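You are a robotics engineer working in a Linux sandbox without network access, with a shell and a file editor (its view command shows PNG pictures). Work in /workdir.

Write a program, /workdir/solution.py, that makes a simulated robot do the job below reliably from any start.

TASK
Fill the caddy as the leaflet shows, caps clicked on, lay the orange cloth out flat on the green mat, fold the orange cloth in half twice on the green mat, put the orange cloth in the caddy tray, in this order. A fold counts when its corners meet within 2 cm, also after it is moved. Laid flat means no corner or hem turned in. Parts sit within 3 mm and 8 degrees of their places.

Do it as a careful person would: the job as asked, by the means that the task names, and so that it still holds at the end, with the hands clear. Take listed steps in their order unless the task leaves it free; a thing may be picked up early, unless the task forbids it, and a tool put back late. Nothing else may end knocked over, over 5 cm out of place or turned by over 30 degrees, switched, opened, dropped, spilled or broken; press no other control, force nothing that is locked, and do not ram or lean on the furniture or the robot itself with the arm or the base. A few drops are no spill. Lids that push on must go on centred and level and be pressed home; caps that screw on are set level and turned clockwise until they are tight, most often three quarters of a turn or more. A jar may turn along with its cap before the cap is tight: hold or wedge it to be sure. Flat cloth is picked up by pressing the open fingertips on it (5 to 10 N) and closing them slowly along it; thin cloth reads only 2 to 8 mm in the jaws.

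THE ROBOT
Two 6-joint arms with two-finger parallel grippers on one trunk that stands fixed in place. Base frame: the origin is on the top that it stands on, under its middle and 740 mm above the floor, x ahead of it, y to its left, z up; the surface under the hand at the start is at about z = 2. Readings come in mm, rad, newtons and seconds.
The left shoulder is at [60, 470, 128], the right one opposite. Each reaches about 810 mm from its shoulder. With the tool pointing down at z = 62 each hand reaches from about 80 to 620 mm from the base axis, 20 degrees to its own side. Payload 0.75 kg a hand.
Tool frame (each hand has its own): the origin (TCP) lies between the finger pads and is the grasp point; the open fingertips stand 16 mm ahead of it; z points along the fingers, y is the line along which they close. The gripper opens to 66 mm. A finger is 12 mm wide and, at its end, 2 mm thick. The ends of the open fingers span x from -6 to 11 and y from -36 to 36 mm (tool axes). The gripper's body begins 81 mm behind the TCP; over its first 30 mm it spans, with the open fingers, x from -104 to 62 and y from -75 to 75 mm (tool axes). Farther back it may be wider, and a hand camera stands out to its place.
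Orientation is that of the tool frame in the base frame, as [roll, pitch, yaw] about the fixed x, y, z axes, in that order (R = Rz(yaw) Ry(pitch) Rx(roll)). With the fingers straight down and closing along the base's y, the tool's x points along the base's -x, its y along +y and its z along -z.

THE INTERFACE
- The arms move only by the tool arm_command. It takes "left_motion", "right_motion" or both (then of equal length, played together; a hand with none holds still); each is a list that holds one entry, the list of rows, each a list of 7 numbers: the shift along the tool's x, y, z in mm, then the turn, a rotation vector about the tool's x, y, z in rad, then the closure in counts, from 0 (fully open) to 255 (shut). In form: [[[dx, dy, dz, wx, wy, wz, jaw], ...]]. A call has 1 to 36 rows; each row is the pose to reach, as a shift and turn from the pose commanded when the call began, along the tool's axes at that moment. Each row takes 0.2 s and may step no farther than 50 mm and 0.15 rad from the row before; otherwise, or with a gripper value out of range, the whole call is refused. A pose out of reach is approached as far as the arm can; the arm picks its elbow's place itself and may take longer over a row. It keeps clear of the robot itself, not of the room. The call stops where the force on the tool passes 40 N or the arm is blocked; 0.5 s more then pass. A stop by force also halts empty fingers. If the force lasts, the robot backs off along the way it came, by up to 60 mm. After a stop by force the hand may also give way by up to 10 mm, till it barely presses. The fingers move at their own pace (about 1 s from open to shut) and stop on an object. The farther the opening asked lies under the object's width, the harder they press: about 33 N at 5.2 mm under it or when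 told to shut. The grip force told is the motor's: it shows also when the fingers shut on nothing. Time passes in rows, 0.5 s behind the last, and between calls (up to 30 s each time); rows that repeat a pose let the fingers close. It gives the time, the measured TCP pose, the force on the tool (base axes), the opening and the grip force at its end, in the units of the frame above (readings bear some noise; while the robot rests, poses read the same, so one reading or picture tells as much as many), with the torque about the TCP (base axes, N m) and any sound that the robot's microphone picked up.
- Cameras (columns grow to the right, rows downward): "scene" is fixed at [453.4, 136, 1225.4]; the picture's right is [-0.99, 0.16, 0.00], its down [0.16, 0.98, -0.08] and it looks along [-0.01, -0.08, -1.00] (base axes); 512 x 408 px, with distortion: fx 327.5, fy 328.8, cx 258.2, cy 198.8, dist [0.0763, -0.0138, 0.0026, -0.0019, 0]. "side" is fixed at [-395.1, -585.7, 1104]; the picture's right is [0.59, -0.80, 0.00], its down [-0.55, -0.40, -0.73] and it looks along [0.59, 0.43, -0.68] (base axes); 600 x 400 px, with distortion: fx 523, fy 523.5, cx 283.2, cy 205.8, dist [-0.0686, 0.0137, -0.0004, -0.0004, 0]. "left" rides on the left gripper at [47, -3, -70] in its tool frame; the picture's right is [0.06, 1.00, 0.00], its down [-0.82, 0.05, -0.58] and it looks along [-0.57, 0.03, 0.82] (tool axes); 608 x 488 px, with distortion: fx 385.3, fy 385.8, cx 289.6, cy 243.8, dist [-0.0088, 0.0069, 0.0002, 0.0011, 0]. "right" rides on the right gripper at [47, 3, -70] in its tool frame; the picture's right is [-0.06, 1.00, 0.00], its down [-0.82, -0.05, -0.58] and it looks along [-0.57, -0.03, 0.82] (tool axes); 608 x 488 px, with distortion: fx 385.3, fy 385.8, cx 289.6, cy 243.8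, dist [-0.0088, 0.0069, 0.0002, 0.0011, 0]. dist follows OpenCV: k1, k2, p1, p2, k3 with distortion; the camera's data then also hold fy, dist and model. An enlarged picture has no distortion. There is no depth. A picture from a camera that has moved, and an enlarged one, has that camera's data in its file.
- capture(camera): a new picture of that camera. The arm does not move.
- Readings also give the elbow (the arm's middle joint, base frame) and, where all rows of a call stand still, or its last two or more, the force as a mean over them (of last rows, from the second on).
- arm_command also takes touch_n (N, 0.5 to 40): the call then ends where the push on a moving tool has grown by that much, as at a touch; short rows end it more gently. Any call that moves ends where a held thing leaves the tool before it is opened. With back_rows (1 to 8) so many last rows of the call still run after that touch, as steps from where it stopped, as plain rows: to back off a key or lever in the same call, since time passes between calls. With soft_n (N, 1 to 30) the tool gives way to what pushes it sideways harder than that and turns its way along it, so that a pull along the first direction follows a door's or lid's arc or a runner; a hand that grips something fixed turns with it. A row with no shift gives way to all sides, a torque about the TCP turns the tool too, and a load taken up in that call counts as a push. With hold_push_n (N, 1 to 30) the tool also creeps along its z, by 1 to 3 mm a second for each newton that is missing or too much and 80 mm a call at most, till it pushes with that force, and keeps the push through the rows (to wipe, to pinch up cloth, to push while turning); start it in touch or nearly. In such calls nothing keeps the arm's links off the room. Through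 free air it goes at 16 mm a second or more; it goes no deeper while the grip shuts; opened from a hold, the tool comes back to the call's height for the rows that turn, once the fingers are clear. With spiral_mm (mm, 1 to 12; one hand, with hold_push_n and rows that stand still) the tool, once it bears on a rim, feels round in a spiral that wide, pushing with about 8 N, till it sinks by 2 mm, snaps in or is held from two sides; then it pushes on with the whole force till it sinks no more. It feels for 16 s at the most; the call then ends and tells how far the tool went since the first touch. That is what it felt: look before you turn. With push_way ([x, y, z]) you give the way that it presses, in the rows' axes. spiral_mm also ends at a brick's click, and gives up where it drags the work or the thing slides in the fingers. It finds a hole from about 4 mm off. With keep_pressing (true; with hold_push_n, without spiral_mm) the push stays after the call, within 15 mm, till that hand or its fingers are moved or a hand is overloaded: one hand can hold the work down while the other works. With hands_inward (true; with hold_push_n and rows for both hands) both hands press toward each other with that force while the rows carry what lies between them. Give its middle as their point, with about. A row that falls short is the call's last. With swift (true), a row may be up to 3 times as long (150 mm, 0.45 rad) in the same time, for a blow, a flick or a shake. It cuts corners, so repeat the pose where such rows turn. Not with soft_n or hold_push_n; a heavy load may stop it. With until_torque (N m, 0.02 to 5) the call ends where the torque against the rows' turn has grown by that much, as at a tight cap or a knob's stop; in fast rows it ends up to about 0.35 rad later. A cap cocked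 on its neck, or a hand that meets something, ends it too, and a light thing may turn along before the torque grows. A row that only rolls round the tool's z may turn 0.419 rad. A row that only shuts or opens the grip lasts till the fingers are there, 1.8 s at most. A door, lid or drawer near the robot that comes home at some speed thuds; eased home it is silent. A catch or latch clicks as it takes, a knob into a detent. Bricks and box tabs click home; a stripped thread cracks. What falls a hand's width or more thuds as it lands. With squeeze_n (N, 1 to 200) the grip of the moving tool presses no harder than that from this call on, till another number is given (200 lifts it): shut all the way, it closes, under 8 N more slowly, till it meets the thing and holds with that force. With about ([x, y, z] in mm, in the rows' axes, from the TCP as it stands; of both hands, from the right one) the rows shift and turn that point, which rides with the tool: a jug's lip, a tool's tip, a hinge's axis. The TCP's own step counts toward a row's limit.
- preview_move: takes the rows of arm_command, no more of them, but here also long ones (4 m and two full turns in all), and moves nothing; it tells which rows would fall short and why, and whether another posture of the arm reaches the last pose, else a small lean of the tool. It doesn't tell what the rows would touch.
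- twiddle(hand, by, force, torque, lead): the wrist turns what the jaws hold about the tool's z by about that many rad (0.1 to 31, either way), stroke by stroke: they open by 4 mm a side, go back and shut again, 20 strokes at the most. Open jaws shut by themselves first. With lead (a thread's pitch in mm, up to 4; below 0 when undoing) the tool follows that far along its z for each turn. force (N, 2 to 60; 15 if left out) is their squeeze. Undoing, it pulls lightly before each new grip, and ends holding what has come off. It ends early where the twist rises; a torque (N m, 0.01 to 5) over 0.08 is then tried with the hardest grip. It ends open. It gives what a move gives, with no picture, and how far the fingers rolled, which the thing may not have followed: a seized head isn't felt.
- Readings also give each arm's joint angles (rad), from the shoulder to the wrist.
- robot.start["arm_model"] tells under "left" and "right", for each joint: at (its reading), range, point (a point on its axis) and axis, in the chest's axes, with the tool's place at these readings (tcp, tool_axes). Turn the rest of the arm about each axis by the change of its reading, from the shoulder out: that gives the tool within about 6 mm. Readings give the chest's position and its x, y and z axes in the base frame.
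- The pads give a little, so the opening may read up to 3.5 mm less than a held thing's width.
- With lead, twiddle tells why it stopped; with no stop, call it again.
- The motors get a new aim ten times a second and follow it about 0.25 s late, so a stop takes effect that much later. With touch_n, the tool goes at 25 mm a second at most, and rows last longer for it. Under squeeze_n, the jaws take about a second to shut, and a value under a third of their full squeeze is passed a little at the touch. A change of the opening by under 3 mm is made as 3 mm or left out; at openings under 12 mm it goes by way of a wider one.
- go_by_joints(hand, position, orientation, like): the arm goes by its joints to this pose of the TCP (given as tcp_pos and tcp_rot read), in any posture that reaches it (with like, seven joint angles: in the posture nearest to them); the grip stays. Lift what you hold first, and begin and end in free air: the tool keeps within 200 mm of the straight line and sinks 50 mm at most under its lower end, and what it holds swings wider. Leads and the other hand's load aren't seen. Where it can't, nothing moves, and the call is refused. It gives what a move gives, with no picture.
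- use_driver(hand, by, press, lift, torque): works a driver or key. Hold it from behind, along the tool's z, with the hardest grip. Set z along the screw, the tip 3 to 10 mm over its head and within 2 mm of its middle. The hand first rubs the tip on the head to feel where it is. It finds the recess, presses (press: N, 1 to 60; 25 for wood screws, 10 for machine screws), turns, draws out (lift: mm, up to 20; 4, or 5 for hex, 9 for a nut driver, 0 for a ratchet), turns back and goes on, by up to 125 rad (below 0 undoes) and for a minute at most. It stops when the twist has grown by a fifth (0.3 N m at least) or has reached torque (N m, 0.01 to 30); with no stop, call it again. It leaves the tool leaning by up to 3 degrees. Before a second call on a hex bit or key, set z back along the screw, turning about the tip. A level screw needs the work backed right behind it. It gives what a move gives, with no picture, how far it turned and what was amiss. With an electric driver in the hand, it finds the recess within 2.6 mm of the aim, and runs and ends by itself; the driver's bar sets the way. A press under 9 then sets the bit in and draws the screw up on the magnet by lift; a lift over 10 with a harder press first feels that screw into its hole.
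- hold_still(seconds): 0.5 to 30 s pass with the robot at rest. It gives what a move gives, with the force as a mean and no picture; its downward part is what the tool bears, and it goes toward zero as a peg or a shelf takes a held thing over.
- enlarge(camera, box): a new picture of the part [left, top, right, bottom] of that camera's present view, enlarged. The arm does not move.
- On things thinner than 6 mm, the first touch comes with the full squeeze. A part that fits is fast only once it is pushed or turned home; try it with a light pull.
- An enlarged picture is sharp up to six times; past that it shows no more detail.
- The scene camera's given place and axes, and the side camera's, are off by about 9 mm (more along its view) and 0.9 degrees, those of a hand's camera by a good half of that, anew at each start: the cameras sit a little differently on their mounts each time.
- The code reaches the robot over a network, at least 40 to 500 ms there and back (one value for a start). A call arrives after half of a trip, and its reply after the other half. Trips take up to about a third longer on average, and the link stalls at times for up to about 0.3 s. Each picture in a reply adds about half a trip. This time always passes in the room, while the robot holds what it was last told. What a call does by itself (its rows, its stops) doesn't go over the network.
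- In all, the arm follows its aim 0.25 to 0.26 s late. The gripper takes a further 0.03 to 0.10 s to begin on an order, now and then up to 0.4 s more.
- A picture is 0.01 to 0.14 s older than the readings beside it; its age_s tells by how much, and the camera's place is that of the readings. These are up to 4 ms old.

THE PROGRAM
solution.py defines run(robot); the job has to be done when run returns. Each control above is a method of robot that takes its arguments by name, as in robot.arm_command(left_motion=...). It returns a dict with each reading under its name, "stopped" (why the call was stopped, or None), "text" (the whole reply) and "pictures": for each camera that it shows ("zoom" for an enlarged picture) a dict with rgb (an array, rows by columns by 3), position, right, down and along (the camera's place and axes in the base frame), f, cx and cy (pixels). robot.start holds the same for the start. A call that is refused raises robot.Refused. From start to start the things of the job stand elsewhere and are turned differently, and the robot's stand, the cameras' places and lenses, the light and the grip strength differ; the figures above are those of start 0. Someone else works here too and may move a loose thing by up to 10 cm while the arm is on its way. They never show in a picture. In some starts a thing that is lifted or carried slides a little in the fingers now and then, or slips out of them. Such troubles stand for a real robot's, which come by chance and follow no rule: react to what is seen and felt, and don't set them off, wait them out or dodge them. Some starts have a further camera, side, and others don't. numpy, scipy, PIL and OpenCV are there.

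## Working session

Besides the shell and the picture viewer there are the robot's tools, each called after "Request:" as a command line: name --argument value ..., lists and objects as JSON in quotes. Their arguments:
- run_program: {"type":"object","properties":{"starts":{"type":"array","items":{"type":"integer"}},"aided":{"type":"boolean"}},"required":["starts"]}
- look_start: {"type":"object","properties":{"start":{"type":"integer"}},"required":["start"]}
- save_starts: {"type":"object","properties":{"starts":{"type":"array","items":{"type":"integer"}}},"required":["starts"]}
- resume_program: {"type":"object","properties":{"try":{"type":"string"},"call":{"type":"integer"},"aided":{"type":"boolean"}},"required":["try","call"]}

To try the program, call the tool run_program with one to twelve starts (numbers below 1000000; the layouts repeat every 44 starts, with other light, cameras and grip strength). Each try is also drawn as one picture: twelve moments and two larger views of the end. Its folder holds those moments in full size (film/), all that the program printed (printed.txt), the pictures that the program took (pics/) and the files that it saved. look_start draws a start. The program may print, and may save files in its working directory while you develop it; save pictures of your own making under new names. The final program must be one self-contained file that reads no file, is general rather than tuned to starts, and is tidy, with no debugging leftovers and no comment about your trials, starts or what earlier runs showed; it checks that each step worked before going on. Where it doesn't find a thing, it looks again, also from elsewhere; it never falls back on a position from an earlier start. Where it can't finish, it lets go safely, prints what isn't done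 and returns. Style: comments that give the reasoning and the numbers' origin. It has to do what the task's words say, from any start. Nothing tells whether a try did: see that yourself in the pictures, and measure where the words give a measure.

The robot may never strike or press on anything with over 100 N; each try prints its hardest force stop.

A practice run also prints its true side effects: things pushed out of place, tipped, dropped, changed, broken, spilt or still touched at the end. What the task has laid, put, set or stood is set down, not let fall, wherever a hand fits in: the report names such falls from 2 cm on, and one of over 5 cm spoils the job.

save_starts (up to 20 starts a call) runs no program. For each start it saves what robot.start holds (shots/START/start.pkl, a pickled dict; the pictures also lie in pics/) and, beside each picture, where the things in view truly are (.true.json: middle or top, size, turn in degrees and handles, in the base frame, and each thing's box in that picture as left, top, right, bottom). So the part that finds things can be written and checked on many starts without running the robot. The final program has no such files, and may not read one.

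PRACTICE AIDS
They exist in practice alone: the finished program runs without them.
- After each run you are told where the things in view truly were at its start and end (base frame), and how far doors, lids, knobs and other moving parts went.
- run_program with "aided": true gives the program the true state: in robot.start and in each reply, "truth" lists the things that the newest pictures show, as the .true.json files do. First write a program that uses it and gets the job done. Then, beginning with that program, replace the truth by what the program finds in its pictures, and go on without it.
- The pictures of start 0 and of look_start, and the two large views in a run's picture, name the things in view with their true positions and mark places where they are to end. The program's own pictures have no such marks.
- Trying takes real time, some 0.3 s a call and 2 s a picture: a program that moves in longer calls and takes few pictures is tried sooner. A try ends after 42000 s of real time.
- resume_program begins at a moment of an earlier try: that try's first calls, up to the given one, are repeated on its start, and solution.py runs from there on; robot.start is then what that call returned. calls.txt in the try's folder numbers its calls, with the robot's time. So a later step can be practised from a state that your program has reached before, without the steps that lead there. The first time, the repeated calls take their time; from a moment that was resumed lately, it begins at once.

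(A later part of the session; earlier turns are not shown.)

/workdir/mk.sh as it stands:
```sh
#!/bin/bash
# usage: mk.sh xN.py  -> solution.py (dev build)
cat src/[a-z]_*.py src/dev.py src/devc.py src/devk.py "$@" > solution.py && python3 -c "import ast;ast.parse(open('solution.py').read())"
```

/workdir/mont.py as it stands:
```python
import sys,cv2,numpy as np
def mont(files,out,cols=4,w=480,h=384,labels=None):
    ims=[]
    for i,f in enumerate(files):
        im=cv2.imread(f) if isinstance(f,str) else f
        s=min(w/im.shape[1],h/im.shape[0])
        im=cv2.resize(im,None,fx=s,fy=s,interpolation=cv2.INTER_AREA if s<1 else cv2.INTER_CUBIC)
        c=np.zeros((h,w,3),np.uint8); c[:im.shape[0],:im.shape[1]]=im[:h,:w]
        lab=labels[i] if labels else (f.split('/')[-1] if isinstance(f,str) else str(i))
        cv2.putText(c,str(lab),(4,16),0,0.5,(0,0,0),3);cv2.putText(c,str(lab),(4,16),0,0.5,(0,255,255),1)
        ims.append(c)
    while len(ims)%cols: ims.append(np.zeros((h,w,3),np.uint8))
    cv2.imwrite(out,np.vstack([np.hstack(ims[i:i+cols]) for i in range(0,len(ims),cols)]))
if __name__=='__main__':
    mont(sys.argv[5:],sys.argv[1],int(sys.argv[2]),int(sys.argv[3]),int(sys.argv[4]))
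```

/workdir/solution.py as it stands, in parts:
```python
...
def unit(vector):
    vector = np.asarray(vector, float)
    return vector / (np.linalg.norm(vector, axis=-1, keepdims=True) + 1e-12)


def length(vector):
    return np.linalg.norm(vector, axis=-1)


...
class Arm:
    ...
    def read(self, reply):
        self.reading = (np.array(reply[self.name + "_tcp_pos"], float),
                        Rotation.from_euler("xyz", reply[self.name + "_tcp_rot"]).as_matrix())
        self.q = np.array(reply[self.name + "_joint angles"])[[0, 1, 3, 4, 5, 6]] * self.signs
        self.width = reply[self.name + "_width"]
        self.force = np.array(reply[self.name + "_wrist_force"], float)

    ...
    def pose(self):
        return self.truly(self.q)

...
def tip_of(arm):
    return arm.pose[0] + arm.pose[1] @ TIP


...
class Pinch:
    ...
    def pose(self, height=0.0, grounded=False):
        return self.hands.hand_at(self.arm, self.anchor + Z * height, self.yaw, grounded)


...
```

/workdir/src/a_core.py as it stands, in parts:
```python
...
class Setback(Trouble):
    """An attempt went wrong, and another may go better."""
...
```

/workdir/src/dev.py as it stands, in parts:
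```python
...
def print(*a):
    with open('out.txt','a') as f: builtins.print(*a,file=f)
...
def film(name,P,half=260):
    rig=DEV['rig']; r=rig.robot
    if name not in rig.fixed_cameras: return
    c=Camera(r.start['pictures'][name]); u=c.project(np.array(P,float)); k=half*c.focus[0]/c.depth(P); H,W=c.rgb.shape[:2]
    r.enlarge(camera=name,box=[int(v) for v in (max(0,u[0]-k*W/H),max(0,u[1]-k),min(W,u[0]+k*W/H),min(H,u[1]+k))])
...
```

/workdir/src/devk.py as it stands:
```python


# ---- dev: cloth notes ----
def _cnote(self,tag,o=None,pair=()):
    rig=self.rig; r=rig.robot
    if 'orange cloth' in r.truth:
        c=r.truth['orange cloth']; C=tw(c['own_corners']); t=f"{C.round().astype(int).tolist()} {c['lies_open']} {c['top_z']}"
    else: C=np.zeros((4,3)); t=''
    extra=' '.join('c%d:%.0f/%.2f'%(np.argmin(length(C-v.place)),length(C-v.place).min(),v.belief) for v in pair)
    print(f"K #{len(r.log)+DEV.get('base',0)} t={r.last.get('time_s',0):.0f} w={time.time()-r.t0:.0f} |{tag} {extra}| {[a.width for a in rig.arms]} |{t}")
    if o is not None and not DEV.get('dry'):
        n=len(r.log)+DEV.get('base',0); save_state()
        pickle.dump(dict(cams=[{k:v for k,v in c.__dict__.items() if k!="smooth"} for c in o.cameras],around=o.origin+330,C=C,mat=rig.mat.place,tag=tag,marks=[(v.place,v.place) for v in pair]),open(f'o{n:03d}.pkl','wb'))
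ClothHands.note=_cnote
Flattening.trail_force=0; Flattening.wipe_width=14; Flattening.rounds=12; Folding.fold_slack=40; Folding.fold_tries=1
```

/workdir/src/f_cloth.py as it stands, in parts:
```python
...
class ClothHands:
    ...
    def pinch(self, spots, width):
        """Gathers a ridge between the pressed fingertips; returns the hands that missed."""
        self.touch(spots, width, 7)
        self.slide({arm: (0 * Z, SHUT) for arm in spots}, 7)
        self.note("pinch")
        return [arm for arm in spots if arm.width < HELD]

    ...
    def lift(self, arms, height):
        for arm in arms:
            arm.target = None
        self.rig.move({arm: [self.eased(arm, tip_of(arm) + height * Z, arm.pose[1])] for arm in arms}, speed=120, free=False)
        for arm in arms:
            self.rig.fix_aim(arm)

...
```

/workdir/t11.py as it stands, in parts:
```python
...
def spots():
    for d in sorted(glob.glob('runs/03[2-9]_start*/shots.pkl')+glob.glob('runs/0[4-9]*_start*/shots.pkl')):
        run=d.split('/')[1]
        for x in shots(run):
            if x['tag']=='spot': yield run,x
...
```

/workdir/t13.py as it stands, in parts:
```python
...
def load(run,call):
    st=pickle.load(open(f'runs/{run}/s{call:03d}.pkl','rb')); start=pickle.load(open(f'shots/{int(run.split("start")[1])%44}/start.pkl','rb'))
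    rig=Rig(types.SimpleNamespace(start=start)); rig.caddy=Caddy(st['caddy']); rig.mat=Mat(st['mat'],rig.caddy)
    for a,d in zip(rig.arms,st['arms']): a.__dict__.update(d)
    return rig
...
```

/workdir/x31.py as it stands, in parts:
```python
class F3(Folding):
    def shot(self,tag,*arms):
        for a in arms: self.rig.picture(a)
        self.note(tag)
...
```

```bash
cd /workdir && cut -c1-220 runs/037_start4/out.txt | tail -20; ls runs/037_start4/pics | tr '\n' ' '
```

```text
  #2 sight left n=139 share=1.00 tip moved [ 0.6 -0.6  0.6] rot 0.08
  #3 sight right n=138 share=0.99 tip moved [ 0.6 -0.6 -0. ] rot 0.14
  #5 sight left n=173 share=1.00 tip moved [ 0.4  0.1 -0. ] rot 0.10
  #6 sight right n=154 share=0.99 tip moved [ 0.4 -0.2  0.3] rot 0.15
K #110 t=198 w=28 |flat | [65.9, 65.9] |[[223, 127, 5], [237, -149, 4], [511, -131, 3], [498, 141, 6]] 1.0 9.0
K #122 t=226 w=145 |pinch | [0.0, 0.0] |[[224, 123, 5], [237, -148, 4], [513, -128, 3], [500, 133, 6]] 0.98 15.0
Traceback (most recent call last):
  File "solution.py", line 2386, in resume_run
    try: job(rig)
         ~~~^^^^^
  File "solution.py", line 2493, in job
    o=w.fold_first(o); w.note('f1',o)
  File "solution.py", line 2447, in fold_first
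    if self.pinch(spots,30): raise Setback('missed')
                             ^^^^^^^^^^^^^^^^^^^^^^^
<run_path>.Setback: missed

131_right.json 131_right.png 133_left.json 133_left.png 134_right.json 134_right.png 136_left.json 136_left.png 138_right.json 138_right.png 144_left.json 144_left.png 145_right.json 145_right.png 
```

```bash
cd /workdir && python3 - <<'EOF' 2>&1 | head -30
import pickle,numpy as np
L=pickle.load(open('runs/037_start4/log.pkl','rb'))
for i,d in enumerate(L):
    if d['call']=='arm_command' and i>8:
        print(i+1,{k:v for k,v in d['kw'].items() if 'motion' not in k},[ (d[h+'_tcp_pos'],d[h+'_width'],d[h+'_wrist_force']) for h in('left','right')],[[r[6] for r in d['kw'][h+'_motion'][0]][-7:] for h in('left','right') if h+'_motion' in d['kw']][:1])
EOF
python3 mont.py v/a.png 2 608 488 runs/037_start4/pics/144_left.png runs/037_start4/pics/145_right.png; ls runs/037_start4/film | tail -3
```

```text
10 {} [([234.2, -0.1, 115.3], 65.9, [0.6, 0.4, 1.2]), ([437.8, -3.5, 103.5], 65.9, [-6.7, -10.7, -1.4])] [[0, 0]]
13 {} [([233.8, 0.3, 44.0], 30.0, [0.7, -0.3, 2.4]), ([472.1, -2.4, 40.0], 30.0, [-8.7, -10.9, 0.1])] [[139, 139]]
14 {} [([233.8, 0.0, 43.6], 30.0, [-3.7, 7.8, 0.1]), ([471.8, -2.2, 38.5], 30.0, [-8.3, -10.2, -0.5])] [[139]]
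15 {} [([233.7, 0.2, 43.8], 30.0, [-3.1, 8.1, -0.2]), ([471.8, -2.2, 38.4], 30.0, [-4.7, -5.8, 0.4])] [[139]]
16 {} [([233.5, 0.3, 18.1], 29.8, [1.8, -0.7, 6.7]), ([472.3, -3.6, 17.6], 29.4, [2.0, 3.9, 12.2])] [[139, 139, 139]]
17 {'hold_push_n': 7} [([233.5, 0.2, 18.1], 29.6, [2.3, -1.8, 9.6]), ([472.3, -3.6, 17.6], 29.6, [2.6, 4.5, 9.8])] [[139, 139, 139]]
18 {'hold_push_n': 7} [([233.5, -1.5, 17.9], 0.0, [0.8, 0.9, 8.3]), ([469.9, 1.4, 17.6], 0.0, [-2.1, -0.8, 11.2])] [[160, 179, 198, 255, 255, 255]]
09_179s.png
10_198s.png
11_226s.png
```

View /workdir/v/a.png

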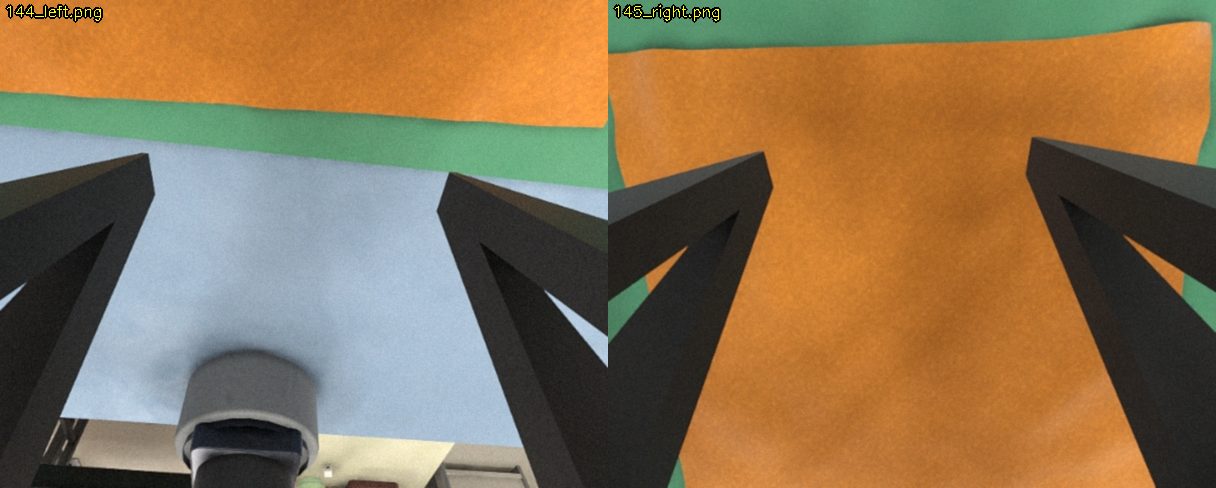

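```bash
cd /workdir && python3 - <<'EOF' 2>&1 | head
import cv2
im=cv2.imread('runs/037_start4/film.png'); print(im.shape); h=im.shape[0]; cv2.imwrite('v/a.png',im[int(h*.58):])
EOF
```

```text
(1000, 1280, 3)
```

View /workdir/v/a.png

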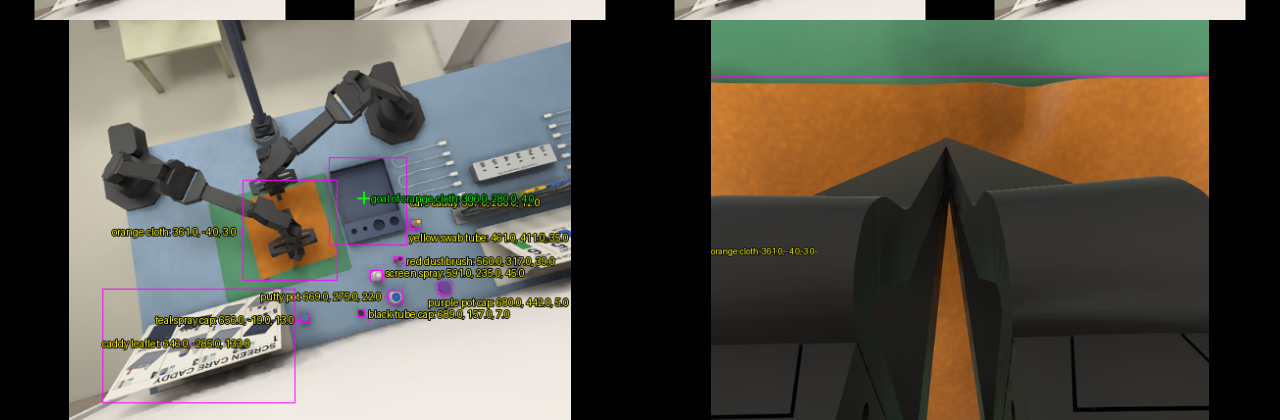

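```bash
cd /workdir && cat > tilt.py <<'EOF'
"""tilt of closing axis at each shutting hold_push call: tilt.py run_startN state.pkl"""
import sys,pickle,glob,types,numpy as np
G={}; exec(open('/workdir/solution.py').read(),G); globals().update({k:v for k,v in G.items() if k!='print'})
for run,sf in zip(sys.argv[1::2],sys.argv[2::2]):
    st=pickle.load(open(sf,'rb')); start=pickle.load(open('shots/0/start.pkl','rb')); L=pickle.load(open(f'runs/{run}/log.pkl','rb')); out=[]
    arms=[Arm(n,start) for n in('left','right')]
    for a,d in zip(arms,st['arms']): a.errors=d['errors']
    prev=None
    for i,d in enumerate(L):
        if d['call']=='arm_command' and 'hold_push_n' in d['kw']:
            for a in arms:
                m=d['kw'].get(a.name+'_motion')
                if m and m[0][-1][6]==255 and m[0][0][6]<230:
                    a.read(prev); t0=a.pose[1][2,1]*57.3; w0=a.width; a.read(d); out.append('%s%d w%.0f t%.1f/%.1f->%.1f'%(a.name[0],i+1,w0,t0,a.pose[1][2,1]*57.3,a.width))
        if 'left_tcp_pos' in d: prev=d
    print(run,' | '.join(out))
EOF
python3 tilt.py 037_start4 runs/013_start4/s104.pkl 028_start4 runs/028_start4/s124.pkl 036_start14 runs/036_start14/s294.pkl 036_start12 runs/036_start12/s035.pkl 036_start19 runs/036_start19/s202.pkl 036_start18 runs/036_start18/s035.pkl 036_start20 runs/036_start20/s035.pkl 2>&1 | head -20
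```

```text
037_start4 l18 w30 t0.0/0.3->0.0 | r18 w30 t0.8/0.3->0.0
028_start4 l10 w30 t-0.2/0.2->1.7 | r10 w30 t0.3/-0.4->1.7 | l27 w34 t-0.0/0.0->1.7 | r37 w30 t-0.7/-0.6->1.7 | l50 w34 t-0.2/-0.2->2.7
036_start14 r45 w36 t-0.1/-0.1->2.1 | l65 w36 t-0.3/0.3->1.8 | r65 w33 t0.1/-0.4->1.8 | r83 w36 t-0.1/-0.6->1.8 | l117 w36 t0.2/0.6->1.2 | r117 w36 t0.1/0.4->1.8 | l137 w36 t0.0/0.3->1.8 | r137 w36 t0.1/-0.4->1.8 | l188 w36 t-0.1/0.1->1.8 | r188 w36 t0.0/-0.4->1.8 | l235 w36 t0.0/0.8->1.8 | r235 w36 t0.0/0.3->1.2 | l284 w29 t0.4/0.3->1.8 | r284 w30 t-0.2/-0.8->1.8 | r310 w30 t-0.3/-0.3->1.8 | l323 w32 t-0.3/-0.5->1.8 | l339 w38 t-6.0/-5.8->2.1
036_start12 r45 w36 t-0.3/-0.8->0.0 | r55 w36 t-0.4/-0.4->0.0 | r65 w36 t-0.0/-0.3->0.0 | r84 w36 t-0.2/-0.6->1.7 | l103 w36 t-0.2/-0.0->0.0 | r103 w36 t0.1/-0.2->2.0 | l113 w36 t-0.3/0.0->1.7 | l137 w36 t-0.2/0.1->1.7 | r137 w36 t0.3/-0.2->2.0 | l183 w36 t-0.3/0.2->1.7 | r183 w36 t0.1/-0.5->2.0 | l234 w36 t-0.1/0.0->2.0 | r234 w36 t0.6/0.0->8.5 | l281 w36 t-0.2/-0.0->2.0 | r281 w36 t0.2/0.0->2.0 | l329 w36 t-0.2/-0.1->2.0 | r329 w36 t0.4/-0.1->2.0
036_start19 r46 w36 t0.3/1.1->1.6 | l66 w36 t-0.0/0.3->2.2 | r66 w36 t0.4/-0.0->1.6 | l91 w36 t0.0/0.2->1.9 | r91 w36 t0.2/-0.1->1.9 | l139 w36 t-0.0/0.6->2.4 | r139 w36 t-0.0/0.2->1.9 | l192 w30 t0.1/0.3->4.0 | r192 w30 t0.0/-0.1->1.6 | r220 w30 t-0.6/-1.2->1.3 | l236 w32 t-0.0/-0.1->1.8 | l253 w39 t-5.8/-5.6->1.9
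036_start18 r47 w36 t0.4/0.9->2.1 | r65 w36 t-0.3/-0.6->1.5 | l83 w36 t-0.3/0.3->0.0 | r83 w36 t-0.0/-0.3->2.1 | l102 w36 t-0.4/0.2->1.7 | r102 w36 t0.2/-0.6->1.9 | l127 w36 t-0.1/0.5->1.9 | r127 w36 t-0.1/-0.4->8.6 | l149 w36 t0.5/1.0->2.1 | r149 w36 t-0.3/0.1->1.7 | l185 w36 t-0.6/0.3->1.7 | r185 w35 t-0.3/-0.8->1.9 | l207 w36 t0.3/0.6->1.9 | r207 w36 t-0.2/0.2->1.9 | l230 w36 t0.1/0.4->1.7 | r230 w36 t0.2/-0.6->2.1 | l263 w36 t-0.4/0.6->1.7 | r263 w36 t0.2/-1.0->2.1
036_start20 r47 w36 t0.3/0.7->2.5 | l66 w36 t-0.3/0.0->2.8 | r66 w36 t0.3/-0.3->2.5 | l91 w36 t-0.2/0.2->0.0 | r91 w36 t0.1/-0.5->1.7 | l99 w36 t-0.2/0.2->1.7 | l120 w36 t-0.0/0.3->2.5 | r120 w36 t0.3/-0.0->1.7 | l145 w35 t-0.2/0.1->0.0 | r145 w36 t0.4/-0.3->1.4 | l154 w36 t-0.5/-0.1->1.7 | l179 w36 t-0.3/0.6->2.0 | r179 w35 t0.1/-0.3->1.7 | r203 w36 t-0.0/-0.3->1.7 | l222 w36 t0.0/0.3->1.7 | r222 w36 t-0.2/0.4->2.0 | l260 w36 t-0.2/0.3->1.7 | r260 w36 t-0.5/-0.7->2.0 | l309 w36 t-0.2/-0.2->1.7 | r309 w36 t-0.1/-0.9->1.7
```

```bash
cd /workdir && python3 - <<'EOF' 2>&1 | head -20
import sys,pickle,glob,types,numpy as np,builtins
G={}; exec(open('/workdir/solution.py').read(),G); globals().update({k:v for k,v in G.items() if k!='print'})
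start=pickle.load(open('shots/0/start.pkl','rb'))
for run,sf,of,call in (('037_start4','s110','o110',17),('036_start14','s276','o276',283),('036_start19','s182','o182',191),('036_start22',None,None,None)):
    if sf is None: continue
    st=pickle.load(open(f'runs/{run}/{sf}.pkl','rb')); L=pickle.load(open(f'runs/{run}/log.pkl','rb')); C=pickle.load(open(f'runs/{run}/{of}.pkl','rb'))['C']
    for n,d in zip(('left','right'),st['arms']):
        a=Arm(n,start); a.errors=d['errors']; a.read(L[call-1]); t=tip_of(a)
        k=min(range(4),key=lambda k:length((C[k]+C[(k+1)%4])/2-t)); u=unit(C[(k+1)%4]-C[k]); m=(C[k]+C[(k+1)%4])/2
        print(run,n,t,'hem',k,'along %.1f inset %.1f side %.0f'%((t-m)@u,abs(np.cross(u,t-m)[2]),length(C[(k+1)%4]-C[k])),'yaw off %.1f'%np.degrees(np.arccos(abs(a.pose[1][:,1]@u))))
EOF
python3 kl.py 036 14,19,22 'box|flat' | cut -c1-200
```

```text
037_start4 left [238.4  -7.8   4.2] hem 0 along -2.4 inset 8.6 side 276 yaw off 0.3
037_start4 right [484.9   2.6   6. ] hem 2 along -1.5 inset 19.6 side 272 yaw off 2.0
036_start14 left [350.3 105.5   4.1] hem 0 along 2.3 inset 13.0 side 275 yaw off 1.2
036_start14 right [ 354.1 -143.2    4.5] hem 2 along -1.4 inset 14.3 side 276 yaw off 1.2
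036_start19 left [348.7 116.5   5.2] hem 2 along 1.8 inset 12.9 side 276 yaw off 1.3
036_start19 right [ 347.  -134.     4.9] hem 0 along -1.0 inset 11.5 side 275 yaw off 0.9
14  VARIANT 5 14
  #276 flat [65.4, 66.0] [[210,118,3],[485,119,9],[491,-157,3],[215,-158,5]] 0.999.0
  #294 box [136. 283.] fill 0.957 hidden 0 [66.0, 66.0] [[493,-3,5],[483,-4,14],[290,-194,3],[287,-188,3]] 0.5115.0
  #333 box [151. 137.] fill 0.924 hidden 0 [66.0, 66.0] [[261,-115,3],[272,-106,3],[279,-117,4],[259,-110,6]] 0.2731.0
19  VARIANT 5 14
  #182 flat [66.0, 66.0] [[483,-150,3],[208,-141,3],[209,135,3],[485,124,3]] 0.998.0
  #202 box [134. 281.] fill 0.961 hidden 0 [65.5, 66.0] [[311,-197,3],[314,-194,3],[506,6,4],[499,4,5]] 0.5114.0
  #246 box [156. 142.] fill 0.903 hidden 0 [66.0, 66.0] [[277,-105,4],[258,-95,3],[274,-117,3],[288,-114,3]] 0.2722.0
22  VARIANT 0 14
  #274 flat [65.9, 65.6] [[513,-148,3],[242,-153,6],[238,122,3],[512,125,3]] 0.999.0
  #294 box [129. 278.] fill 0.934 hidden 0 [65.9, 65.9] [[306,-184,3],[316,-189,3],[508,-4,6],[503,-3,7]] 0.4826.0
  #336 box [148. 162.] fill 0.838 hidden 0 [65.9, 65.8] [[278,-96,4],[279,-102,3],[289,-134,3],[318,-128,3]] 0.2828.0
```

```bash
cd /workdir && python3 - <<'EOF'
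s=open('x31.py').read()
s=s.replace("""        if self.pinch(spots,30): raise Setback('missed')
""","""        todo=dict(spots)
        for w in (33,40,46):
            missed=self.pinch(todo,w); self.shot('pinched',*todo); todo={a:spots[a] for a in missed}
            if not todo: break
            self.lift(missed,35)
        else: raise Setback('missed')
""")
open('x31.py','w').write(s)
EOF
./mk.sh x31.py
```

```text
(no output)
```

Request:
resume_program --try "013_start4" --call 104 --aided true

```text
start 4: the program ran to its end; ended at 295 s after 64 calls; force stops 0; side effects: none; picture: runs/038_start4/film.png
truly, at the start (base frame, mm): screen spray middle [591.0, 235.0, 45.0], turned 178.0 degrees; putty pot middle [669.0, 275.0, 22.0], turned -3.0 degrees; red dust brush middle [560.0, 317.0, 39.0], turned -81.0 degrees; yellow swab tube middle [461.0, 411.0, 35.0], turned 150.0 degrees; teal spray cap middle [656.0, -19.0, 13.0], turned -50.0 degrees; purple pot cap middle [680.0, 442.0, 5.0], turned -62.0 degrees; black tube cap middle [689.0, 157.0, 7.0], turned 75.0 degrees; orange cloth middle [283.0, -396.0, 15.0], its own corners [[262.0, -416.0, 1.0], [351.0, -465.0, 1.0], [293.0, -464.0, 33.0], [276.0, -298.0, 1.0]], 21% lying open; green mat top [374.0, -40.0, 2.0], turned -90.0 degrees; caddy tray top [306.0, 280.0, 4.0], turned -90.0 degrees; yellow mended phone middle [467.0, 755.0, 77.0], turned -90.0 degrees; green mended phone middle [467.0, 675.0, 77.0], turned -90.0 degrees; test charger middle [345.0, 795.0, 19.0], turned -90.0 degrees; blue mended phone middle [467.0, 835.0, 77.0], turned -90.0 degrees; black mended phone middle [467.0, 595.0, 77.0], turned -90.0 degrees; charging lead plug middle [324.0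, 602.0, 4.0], turned 0.0 degrees
truly, at the end (base frame, mm): screen spray middle [591.0, 235.0, 45.0], turned 178.0 degrees; putty pot middle [669.0, 275.0, 22.0], turned -3.0 degrees; red dust brush middle [560.0, 317.0, 39.0], turned -81.0 degrees; yellow swab tube middle [461.0, 411.0, 35.0], turned 150.0 degrees; teal spray cap middle [656.0, -19.0, 13.0], turned -50.0 degrees; purple pot cap middle [680.0, 442.0, 5.0], turned -62.0 degrees; black tube cap middle [689.0, 157.0, 7.0], turned 75.0 degrees; orange cloth middle [420.0, -95.0, 7.0], its own corners [[489.0, -150.0, 24.0], [505.0, -137.0, 4.0], [488.0, -152.0, 3.0], [488.0, -139.0, 3.0]], 27% lying open; green mat top [374.0, -40.0, 2.0], turned -90.0 degrees; caddy tray top [306.0, 280.0, 4.0], turned -90.0 degrees; care caddy middle [337.0, 280.0, 12.0], turned -90.0 degrees; caddy leaflet middle [646.0, -285.0, 133.0], turned -90.0 degrees
```

```bash
cd /workdir; grep -v sight runs/038_start4/out.txt | cut -c1-200 | tail -32; ls runs/038_start4/pics/*.png | xargs -n1 basename | tr '\n' ' '
```

```text
K #107 t=193 w=10 |flat | [65.9, 65.9] |[[223, 127, 5], [237, -149, 4], [511, -131, 3], [498, 141, 6]] 1.0 9.0
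K #120 t=221 w=128 |pinch | [1.7, 1.7] |[[221, 109, 5], [238, -136, 3], [514, -114, 3], [497, 129, 6]] 0.9 16.0
K #122 t=221 w=138 |pinched | [1.7, 1.7] |[[221, 109, 5], [238, -136, 3], [514, -114, 3], [497, 129, 6]] 0.9 16.0
K #124 t=229 w=214 |hang | [1.9, 1.7] |[[214, -226, 35], [208, -246, 49], [479, -253, 38], [483, -225, 37]] 0.12 170.0
K #125 t=233 w=253 |laid | [1.7, 1.7] |[[222, -187, 3], [211, -186, 6], [485, -184, 3], [496, -145, 3]] 0.48 22.0
K #131 t=245 w=379 |f1 | [1.7, 65.9] |[[221, -185, 3], [213, -184, 6], [488, -173, 3], [496, -145, 3]] 0.5 16.0
corners [ 489.  -168.8    3. ] [ 213.9 -181.5    3. ] [226.1 -43.3   3. ] [489.3 -38.3   3. ] tip [217.6 -59.7   4.5]
K #133 t=248 w=407 |lifted | [1.7, 65.9] |[[221, -185, 3], [213, -184, 6], [487, -173, 3], [495, -145, 3]] 0.49 55.0
K #135 t=253 w=453 |k hover | [1.7, 65.9] |[[220, -186, 3], [212, -184, 6], [485, -173, 3], [493, -146, 3]] 0.48 56.0
K #141 t=258 w=505 |k before | [1.7, 65.9] |[[220, -186, 3], [212, -184, 6], [485, -173, 3], [493, -146, 3]] 0.48 58.0
K #143 t=261 w=526 |k in | [1.7, 65.7] |[[220, -185, 3], [212, -184, 6], [485, -173, 3], [493, -146, 3]] 0.48 59.0
K #146 t=263 w=554 |k slid | [1.7, 65.9] |[[222, -188, 8], [216, -187, 15], [485, -173, 3], [493, -146, 3]] 0.48 60.0
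K #149 t=267 w=588 |k shut | [1.7, 2.1] |[[226, -189, 27], [219, -187, 33], [484, -173, 3], [493, -146, 3]] 0.48 61.0
K #153 t=273 w=669 |top | [1.7, 2.1] |[[343, -175, 105], [343, -173, 115], [484, -172, 3], [493, -146, 3]] 0.29 128.0
K #157 t=280 w=758 |over | [1.9, 2.1] |[[466, -169, 24], [469, -165, 31], [485, -171, 3], [493, -146, 3]] 0.24 36.0
K #160 t=283 w=794 |open | [17.3, 18.1] |[[469, -170, 31], [476, -162, 36], [485, -171, 3], [493, -146, 3]] 0.25 37.0
K #163 t=287 w=826 |off | [17.9, 18.1] |[[496, -151, 24], [512, -138, 4], [495, -153, 3], [495, -140, 3]] 0.27 24.0
K #168 t=294 w=845 |box [147. 135.] fill 0.959 hidden 0 | [65.7, 65.9] |[[496, -151, 24], [512, -138, 4], [495, -153, 3], [495, -140, 3]] 0.27 24.0
132_right.png 134_left.png 135_right.png 142_left.png 143_right.png 151_left.png 152_right.png 163_right.png 165_left.png 167_right.png 173_right.png 174_left.png 176_right.png 178_right.png 179_left.png 181_right.png 182_left.png 186_right.png 187_left.png 190_right.png 191_left.png 193_right.png 194_left.png 197_right.png 198_left.png 202_left.png 203_right.png 
```

```bash
cd /workdir/runs/038_start4/pics && python3 ../../../mont.py ../../../v/a.png 4 380 305 151_left.png 152_right.png 163_right.png 167_right.png 173_right.png 176_right.png 178_right.png 181_right.png 186_right.png 187_left.png 190_right.png 191_left.png 193_right.png 197_right.png 198_left.png 203_right.png && echo ok
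```

```text
ok
```

View /workdir/v/a.png

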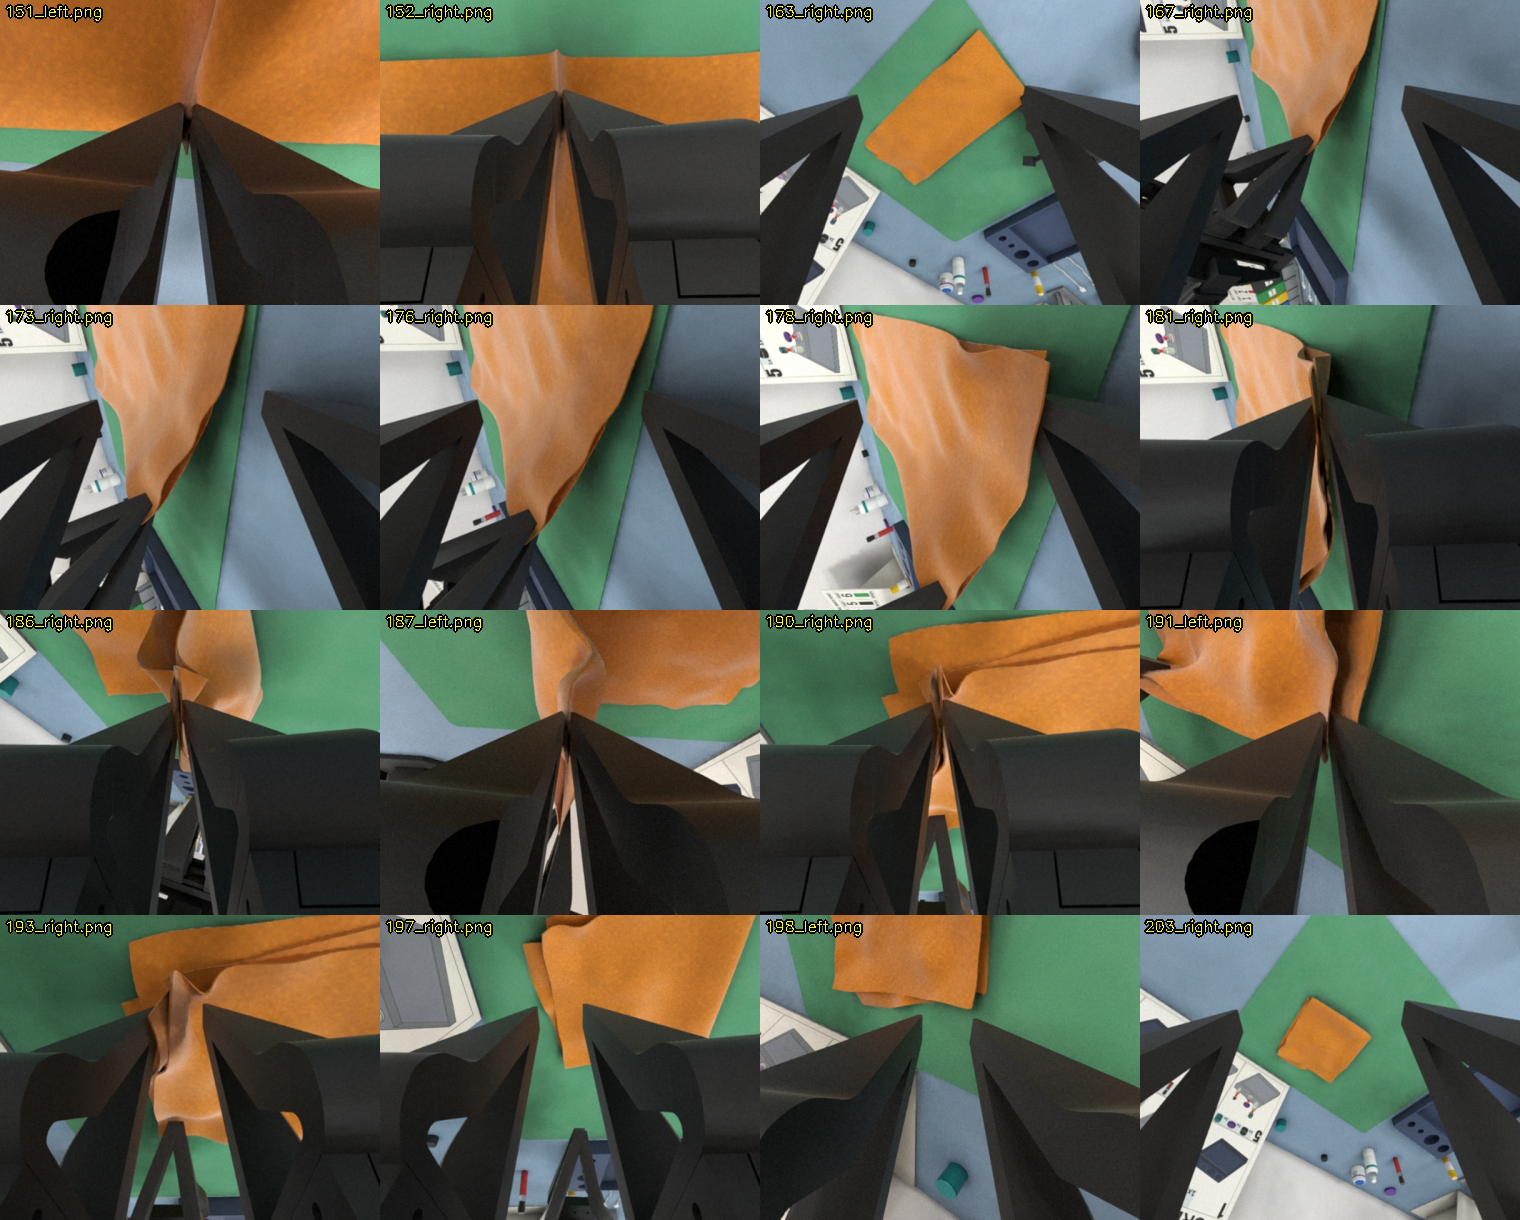

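```bash
cd /workdir
cat > tips.py <<'EOF'
"""true tips per call: tips.py run state.pkl first last"""
import sys,pickle,numpy as np
G={}; exec(open('/workdir/solution.py').read(),G); globals().update({k:v for k,v in G.items() if k!='print'})
run,sf,a0,a1=sys.argv[1:5]; base=int(sys.argv[5]) if len(sys.argv)>5 else 0
st=pickle.load(open(f'runs/{run}/{sf}.pkl','rb')); start=pickle.load(open('shots/0/start.pkl','rb')); L=pickle.load(open(f'runs/{run}/log.pkl','rb'))
arms=[Arm(n,start) for n in('left','right')]
for a,d in zip(arms,st['arms']): a.errors=d['errors']
for i,d in enumerate(L):
    if int(a0)<=i+1+base<=int(a1) and 'left_tcp_pos' in d:
        for a in arms: a.read(d)
        print(i+1+base,d['call'][:3],*['%s %s z%s F%s w%.0f'%(a.name[0],tip_of(a).round().astype(int),a.pose[1][:2,2].round(1),a.force.round().astype(int),a.width) for a in arms if a.name+'_motion' in d['kw'] or d['kw'].get('hand')==a.name])
EOF
python3 tips.py 038_start4 s131 118 163 104 | head -40
```

```text
118 arm l [237 -11   4] z[-0.  0.] F[0 0 6] w33 r [487   4   6] z[0.4 0. ] F[ 2  5 12] w33
119 arm l [237 -11   4] z[-0.  0.] F[ 2 -2  9] w33 r [487   4   6] z[0.4 0. ] F[-1 -1 10] w33
120 arm l [238 -13   4] z[ 0. -0.] F[ 1 -1 10] w2 r [488   5   6] z[0.4 0. ] F[3 5 9] w2
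123 arm l [235 -41 154] z[ 0.  -0.1] F[-3 10 -3] w2 r [480 -27 161] z[0.1 0.4] F[ 2  1 -4] w2
124 arm l [ 217 -218  162] z[ 0.1 -0.7] F[-3 13 -2] w2 r [ 467 -229  159] z[-0.  -0.4] F[9 6 1] w2
125 arm l [218 -62   4] z[-0.  -0.6] F[ 2 -8  1] w2 r [470 -61   9] z[0. 0.] F[-10  -9   2] w2
126 arm r [470 -61   9] z[0. 0.] F[5 4 0] w16
127 arm r [465 -50 147] z[0.  0.3] F[ 1  2 -4] w16
128 go_ r [463 -48 158] z[0.1 0.3] F[-5 -6 -3] w16
129 arm r [ 338 -133  250] z[-0.   0.1] F[7 6 3] w66
130 arm r [ 247 -222  292] z[-0. -0.] F[5 4 3] w66
132 arm l [221 -71  45] z[-0.  -0.6] F[ 0 -1 -4] w2
134 arm r [ 161 -128   72] z[0.9 0. ] F[0 1 3] w66
136 arm r [ 204 -126   40] z[0.9 0. ] F[-2  0  3] w66
137 arm r [ 208 -126   43] z[0.9 0.1] F[-1  6 -3] w66
138 arm r [ 207 -118   50] z[0.9 0.1] F[-1  0 -4] w66
139 arm r [ 209 -125   36] z[0.9 0. ] F[-1  0  3] w66
142 arm r [ 223 -124   33] z[0.9 0. ] F[-24 -18  14] w66
144 arm r [ 248 -160   35] z[0.9 0. ] F[-1  6 -3] w66
147 arm r [ 234 -163   23] z[0.9 0. ] F[1 1 3] w2
150 arm l [314 -65  90] z[-0.  -0.6] F[-4  4  1] w2 r [ 323 -153  104] z[0.4 0.5] F[-3 -1 -1] w2
151 arm l [341 -63  95] z[-0.  -0.6] F[-4  5  0] w2 r [ 348 -151  107] z[0.3 0.5] F[-5 -1 -1] w2
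154 arm l [466 -55  29] z[-0.  -0.6] F[-8  6  1] w2 r [ 463 -145   39] z[-0.   0.3] F[-7 -4 -1] w2
155 arm l [470 -56  10] z[-0.  -0.6] F[-6  4  4] w2 r [ 468 -146   17] z[-0.   0.2] F[-5 -6  0] w2
158 arm l [471 -57  11] z[-0.  -0.6] F[-2  0  5] w17 r [ 467 -145   17] z[-0.   0.2] F[-7 -5  0] w18
161 arm l [470  -3  76] z[-0.  -0.6] F[ 9 -9 -1] w18 r [ 486 -144  102] z[-0.   0.2] F[ 1  1 -3] w18
```

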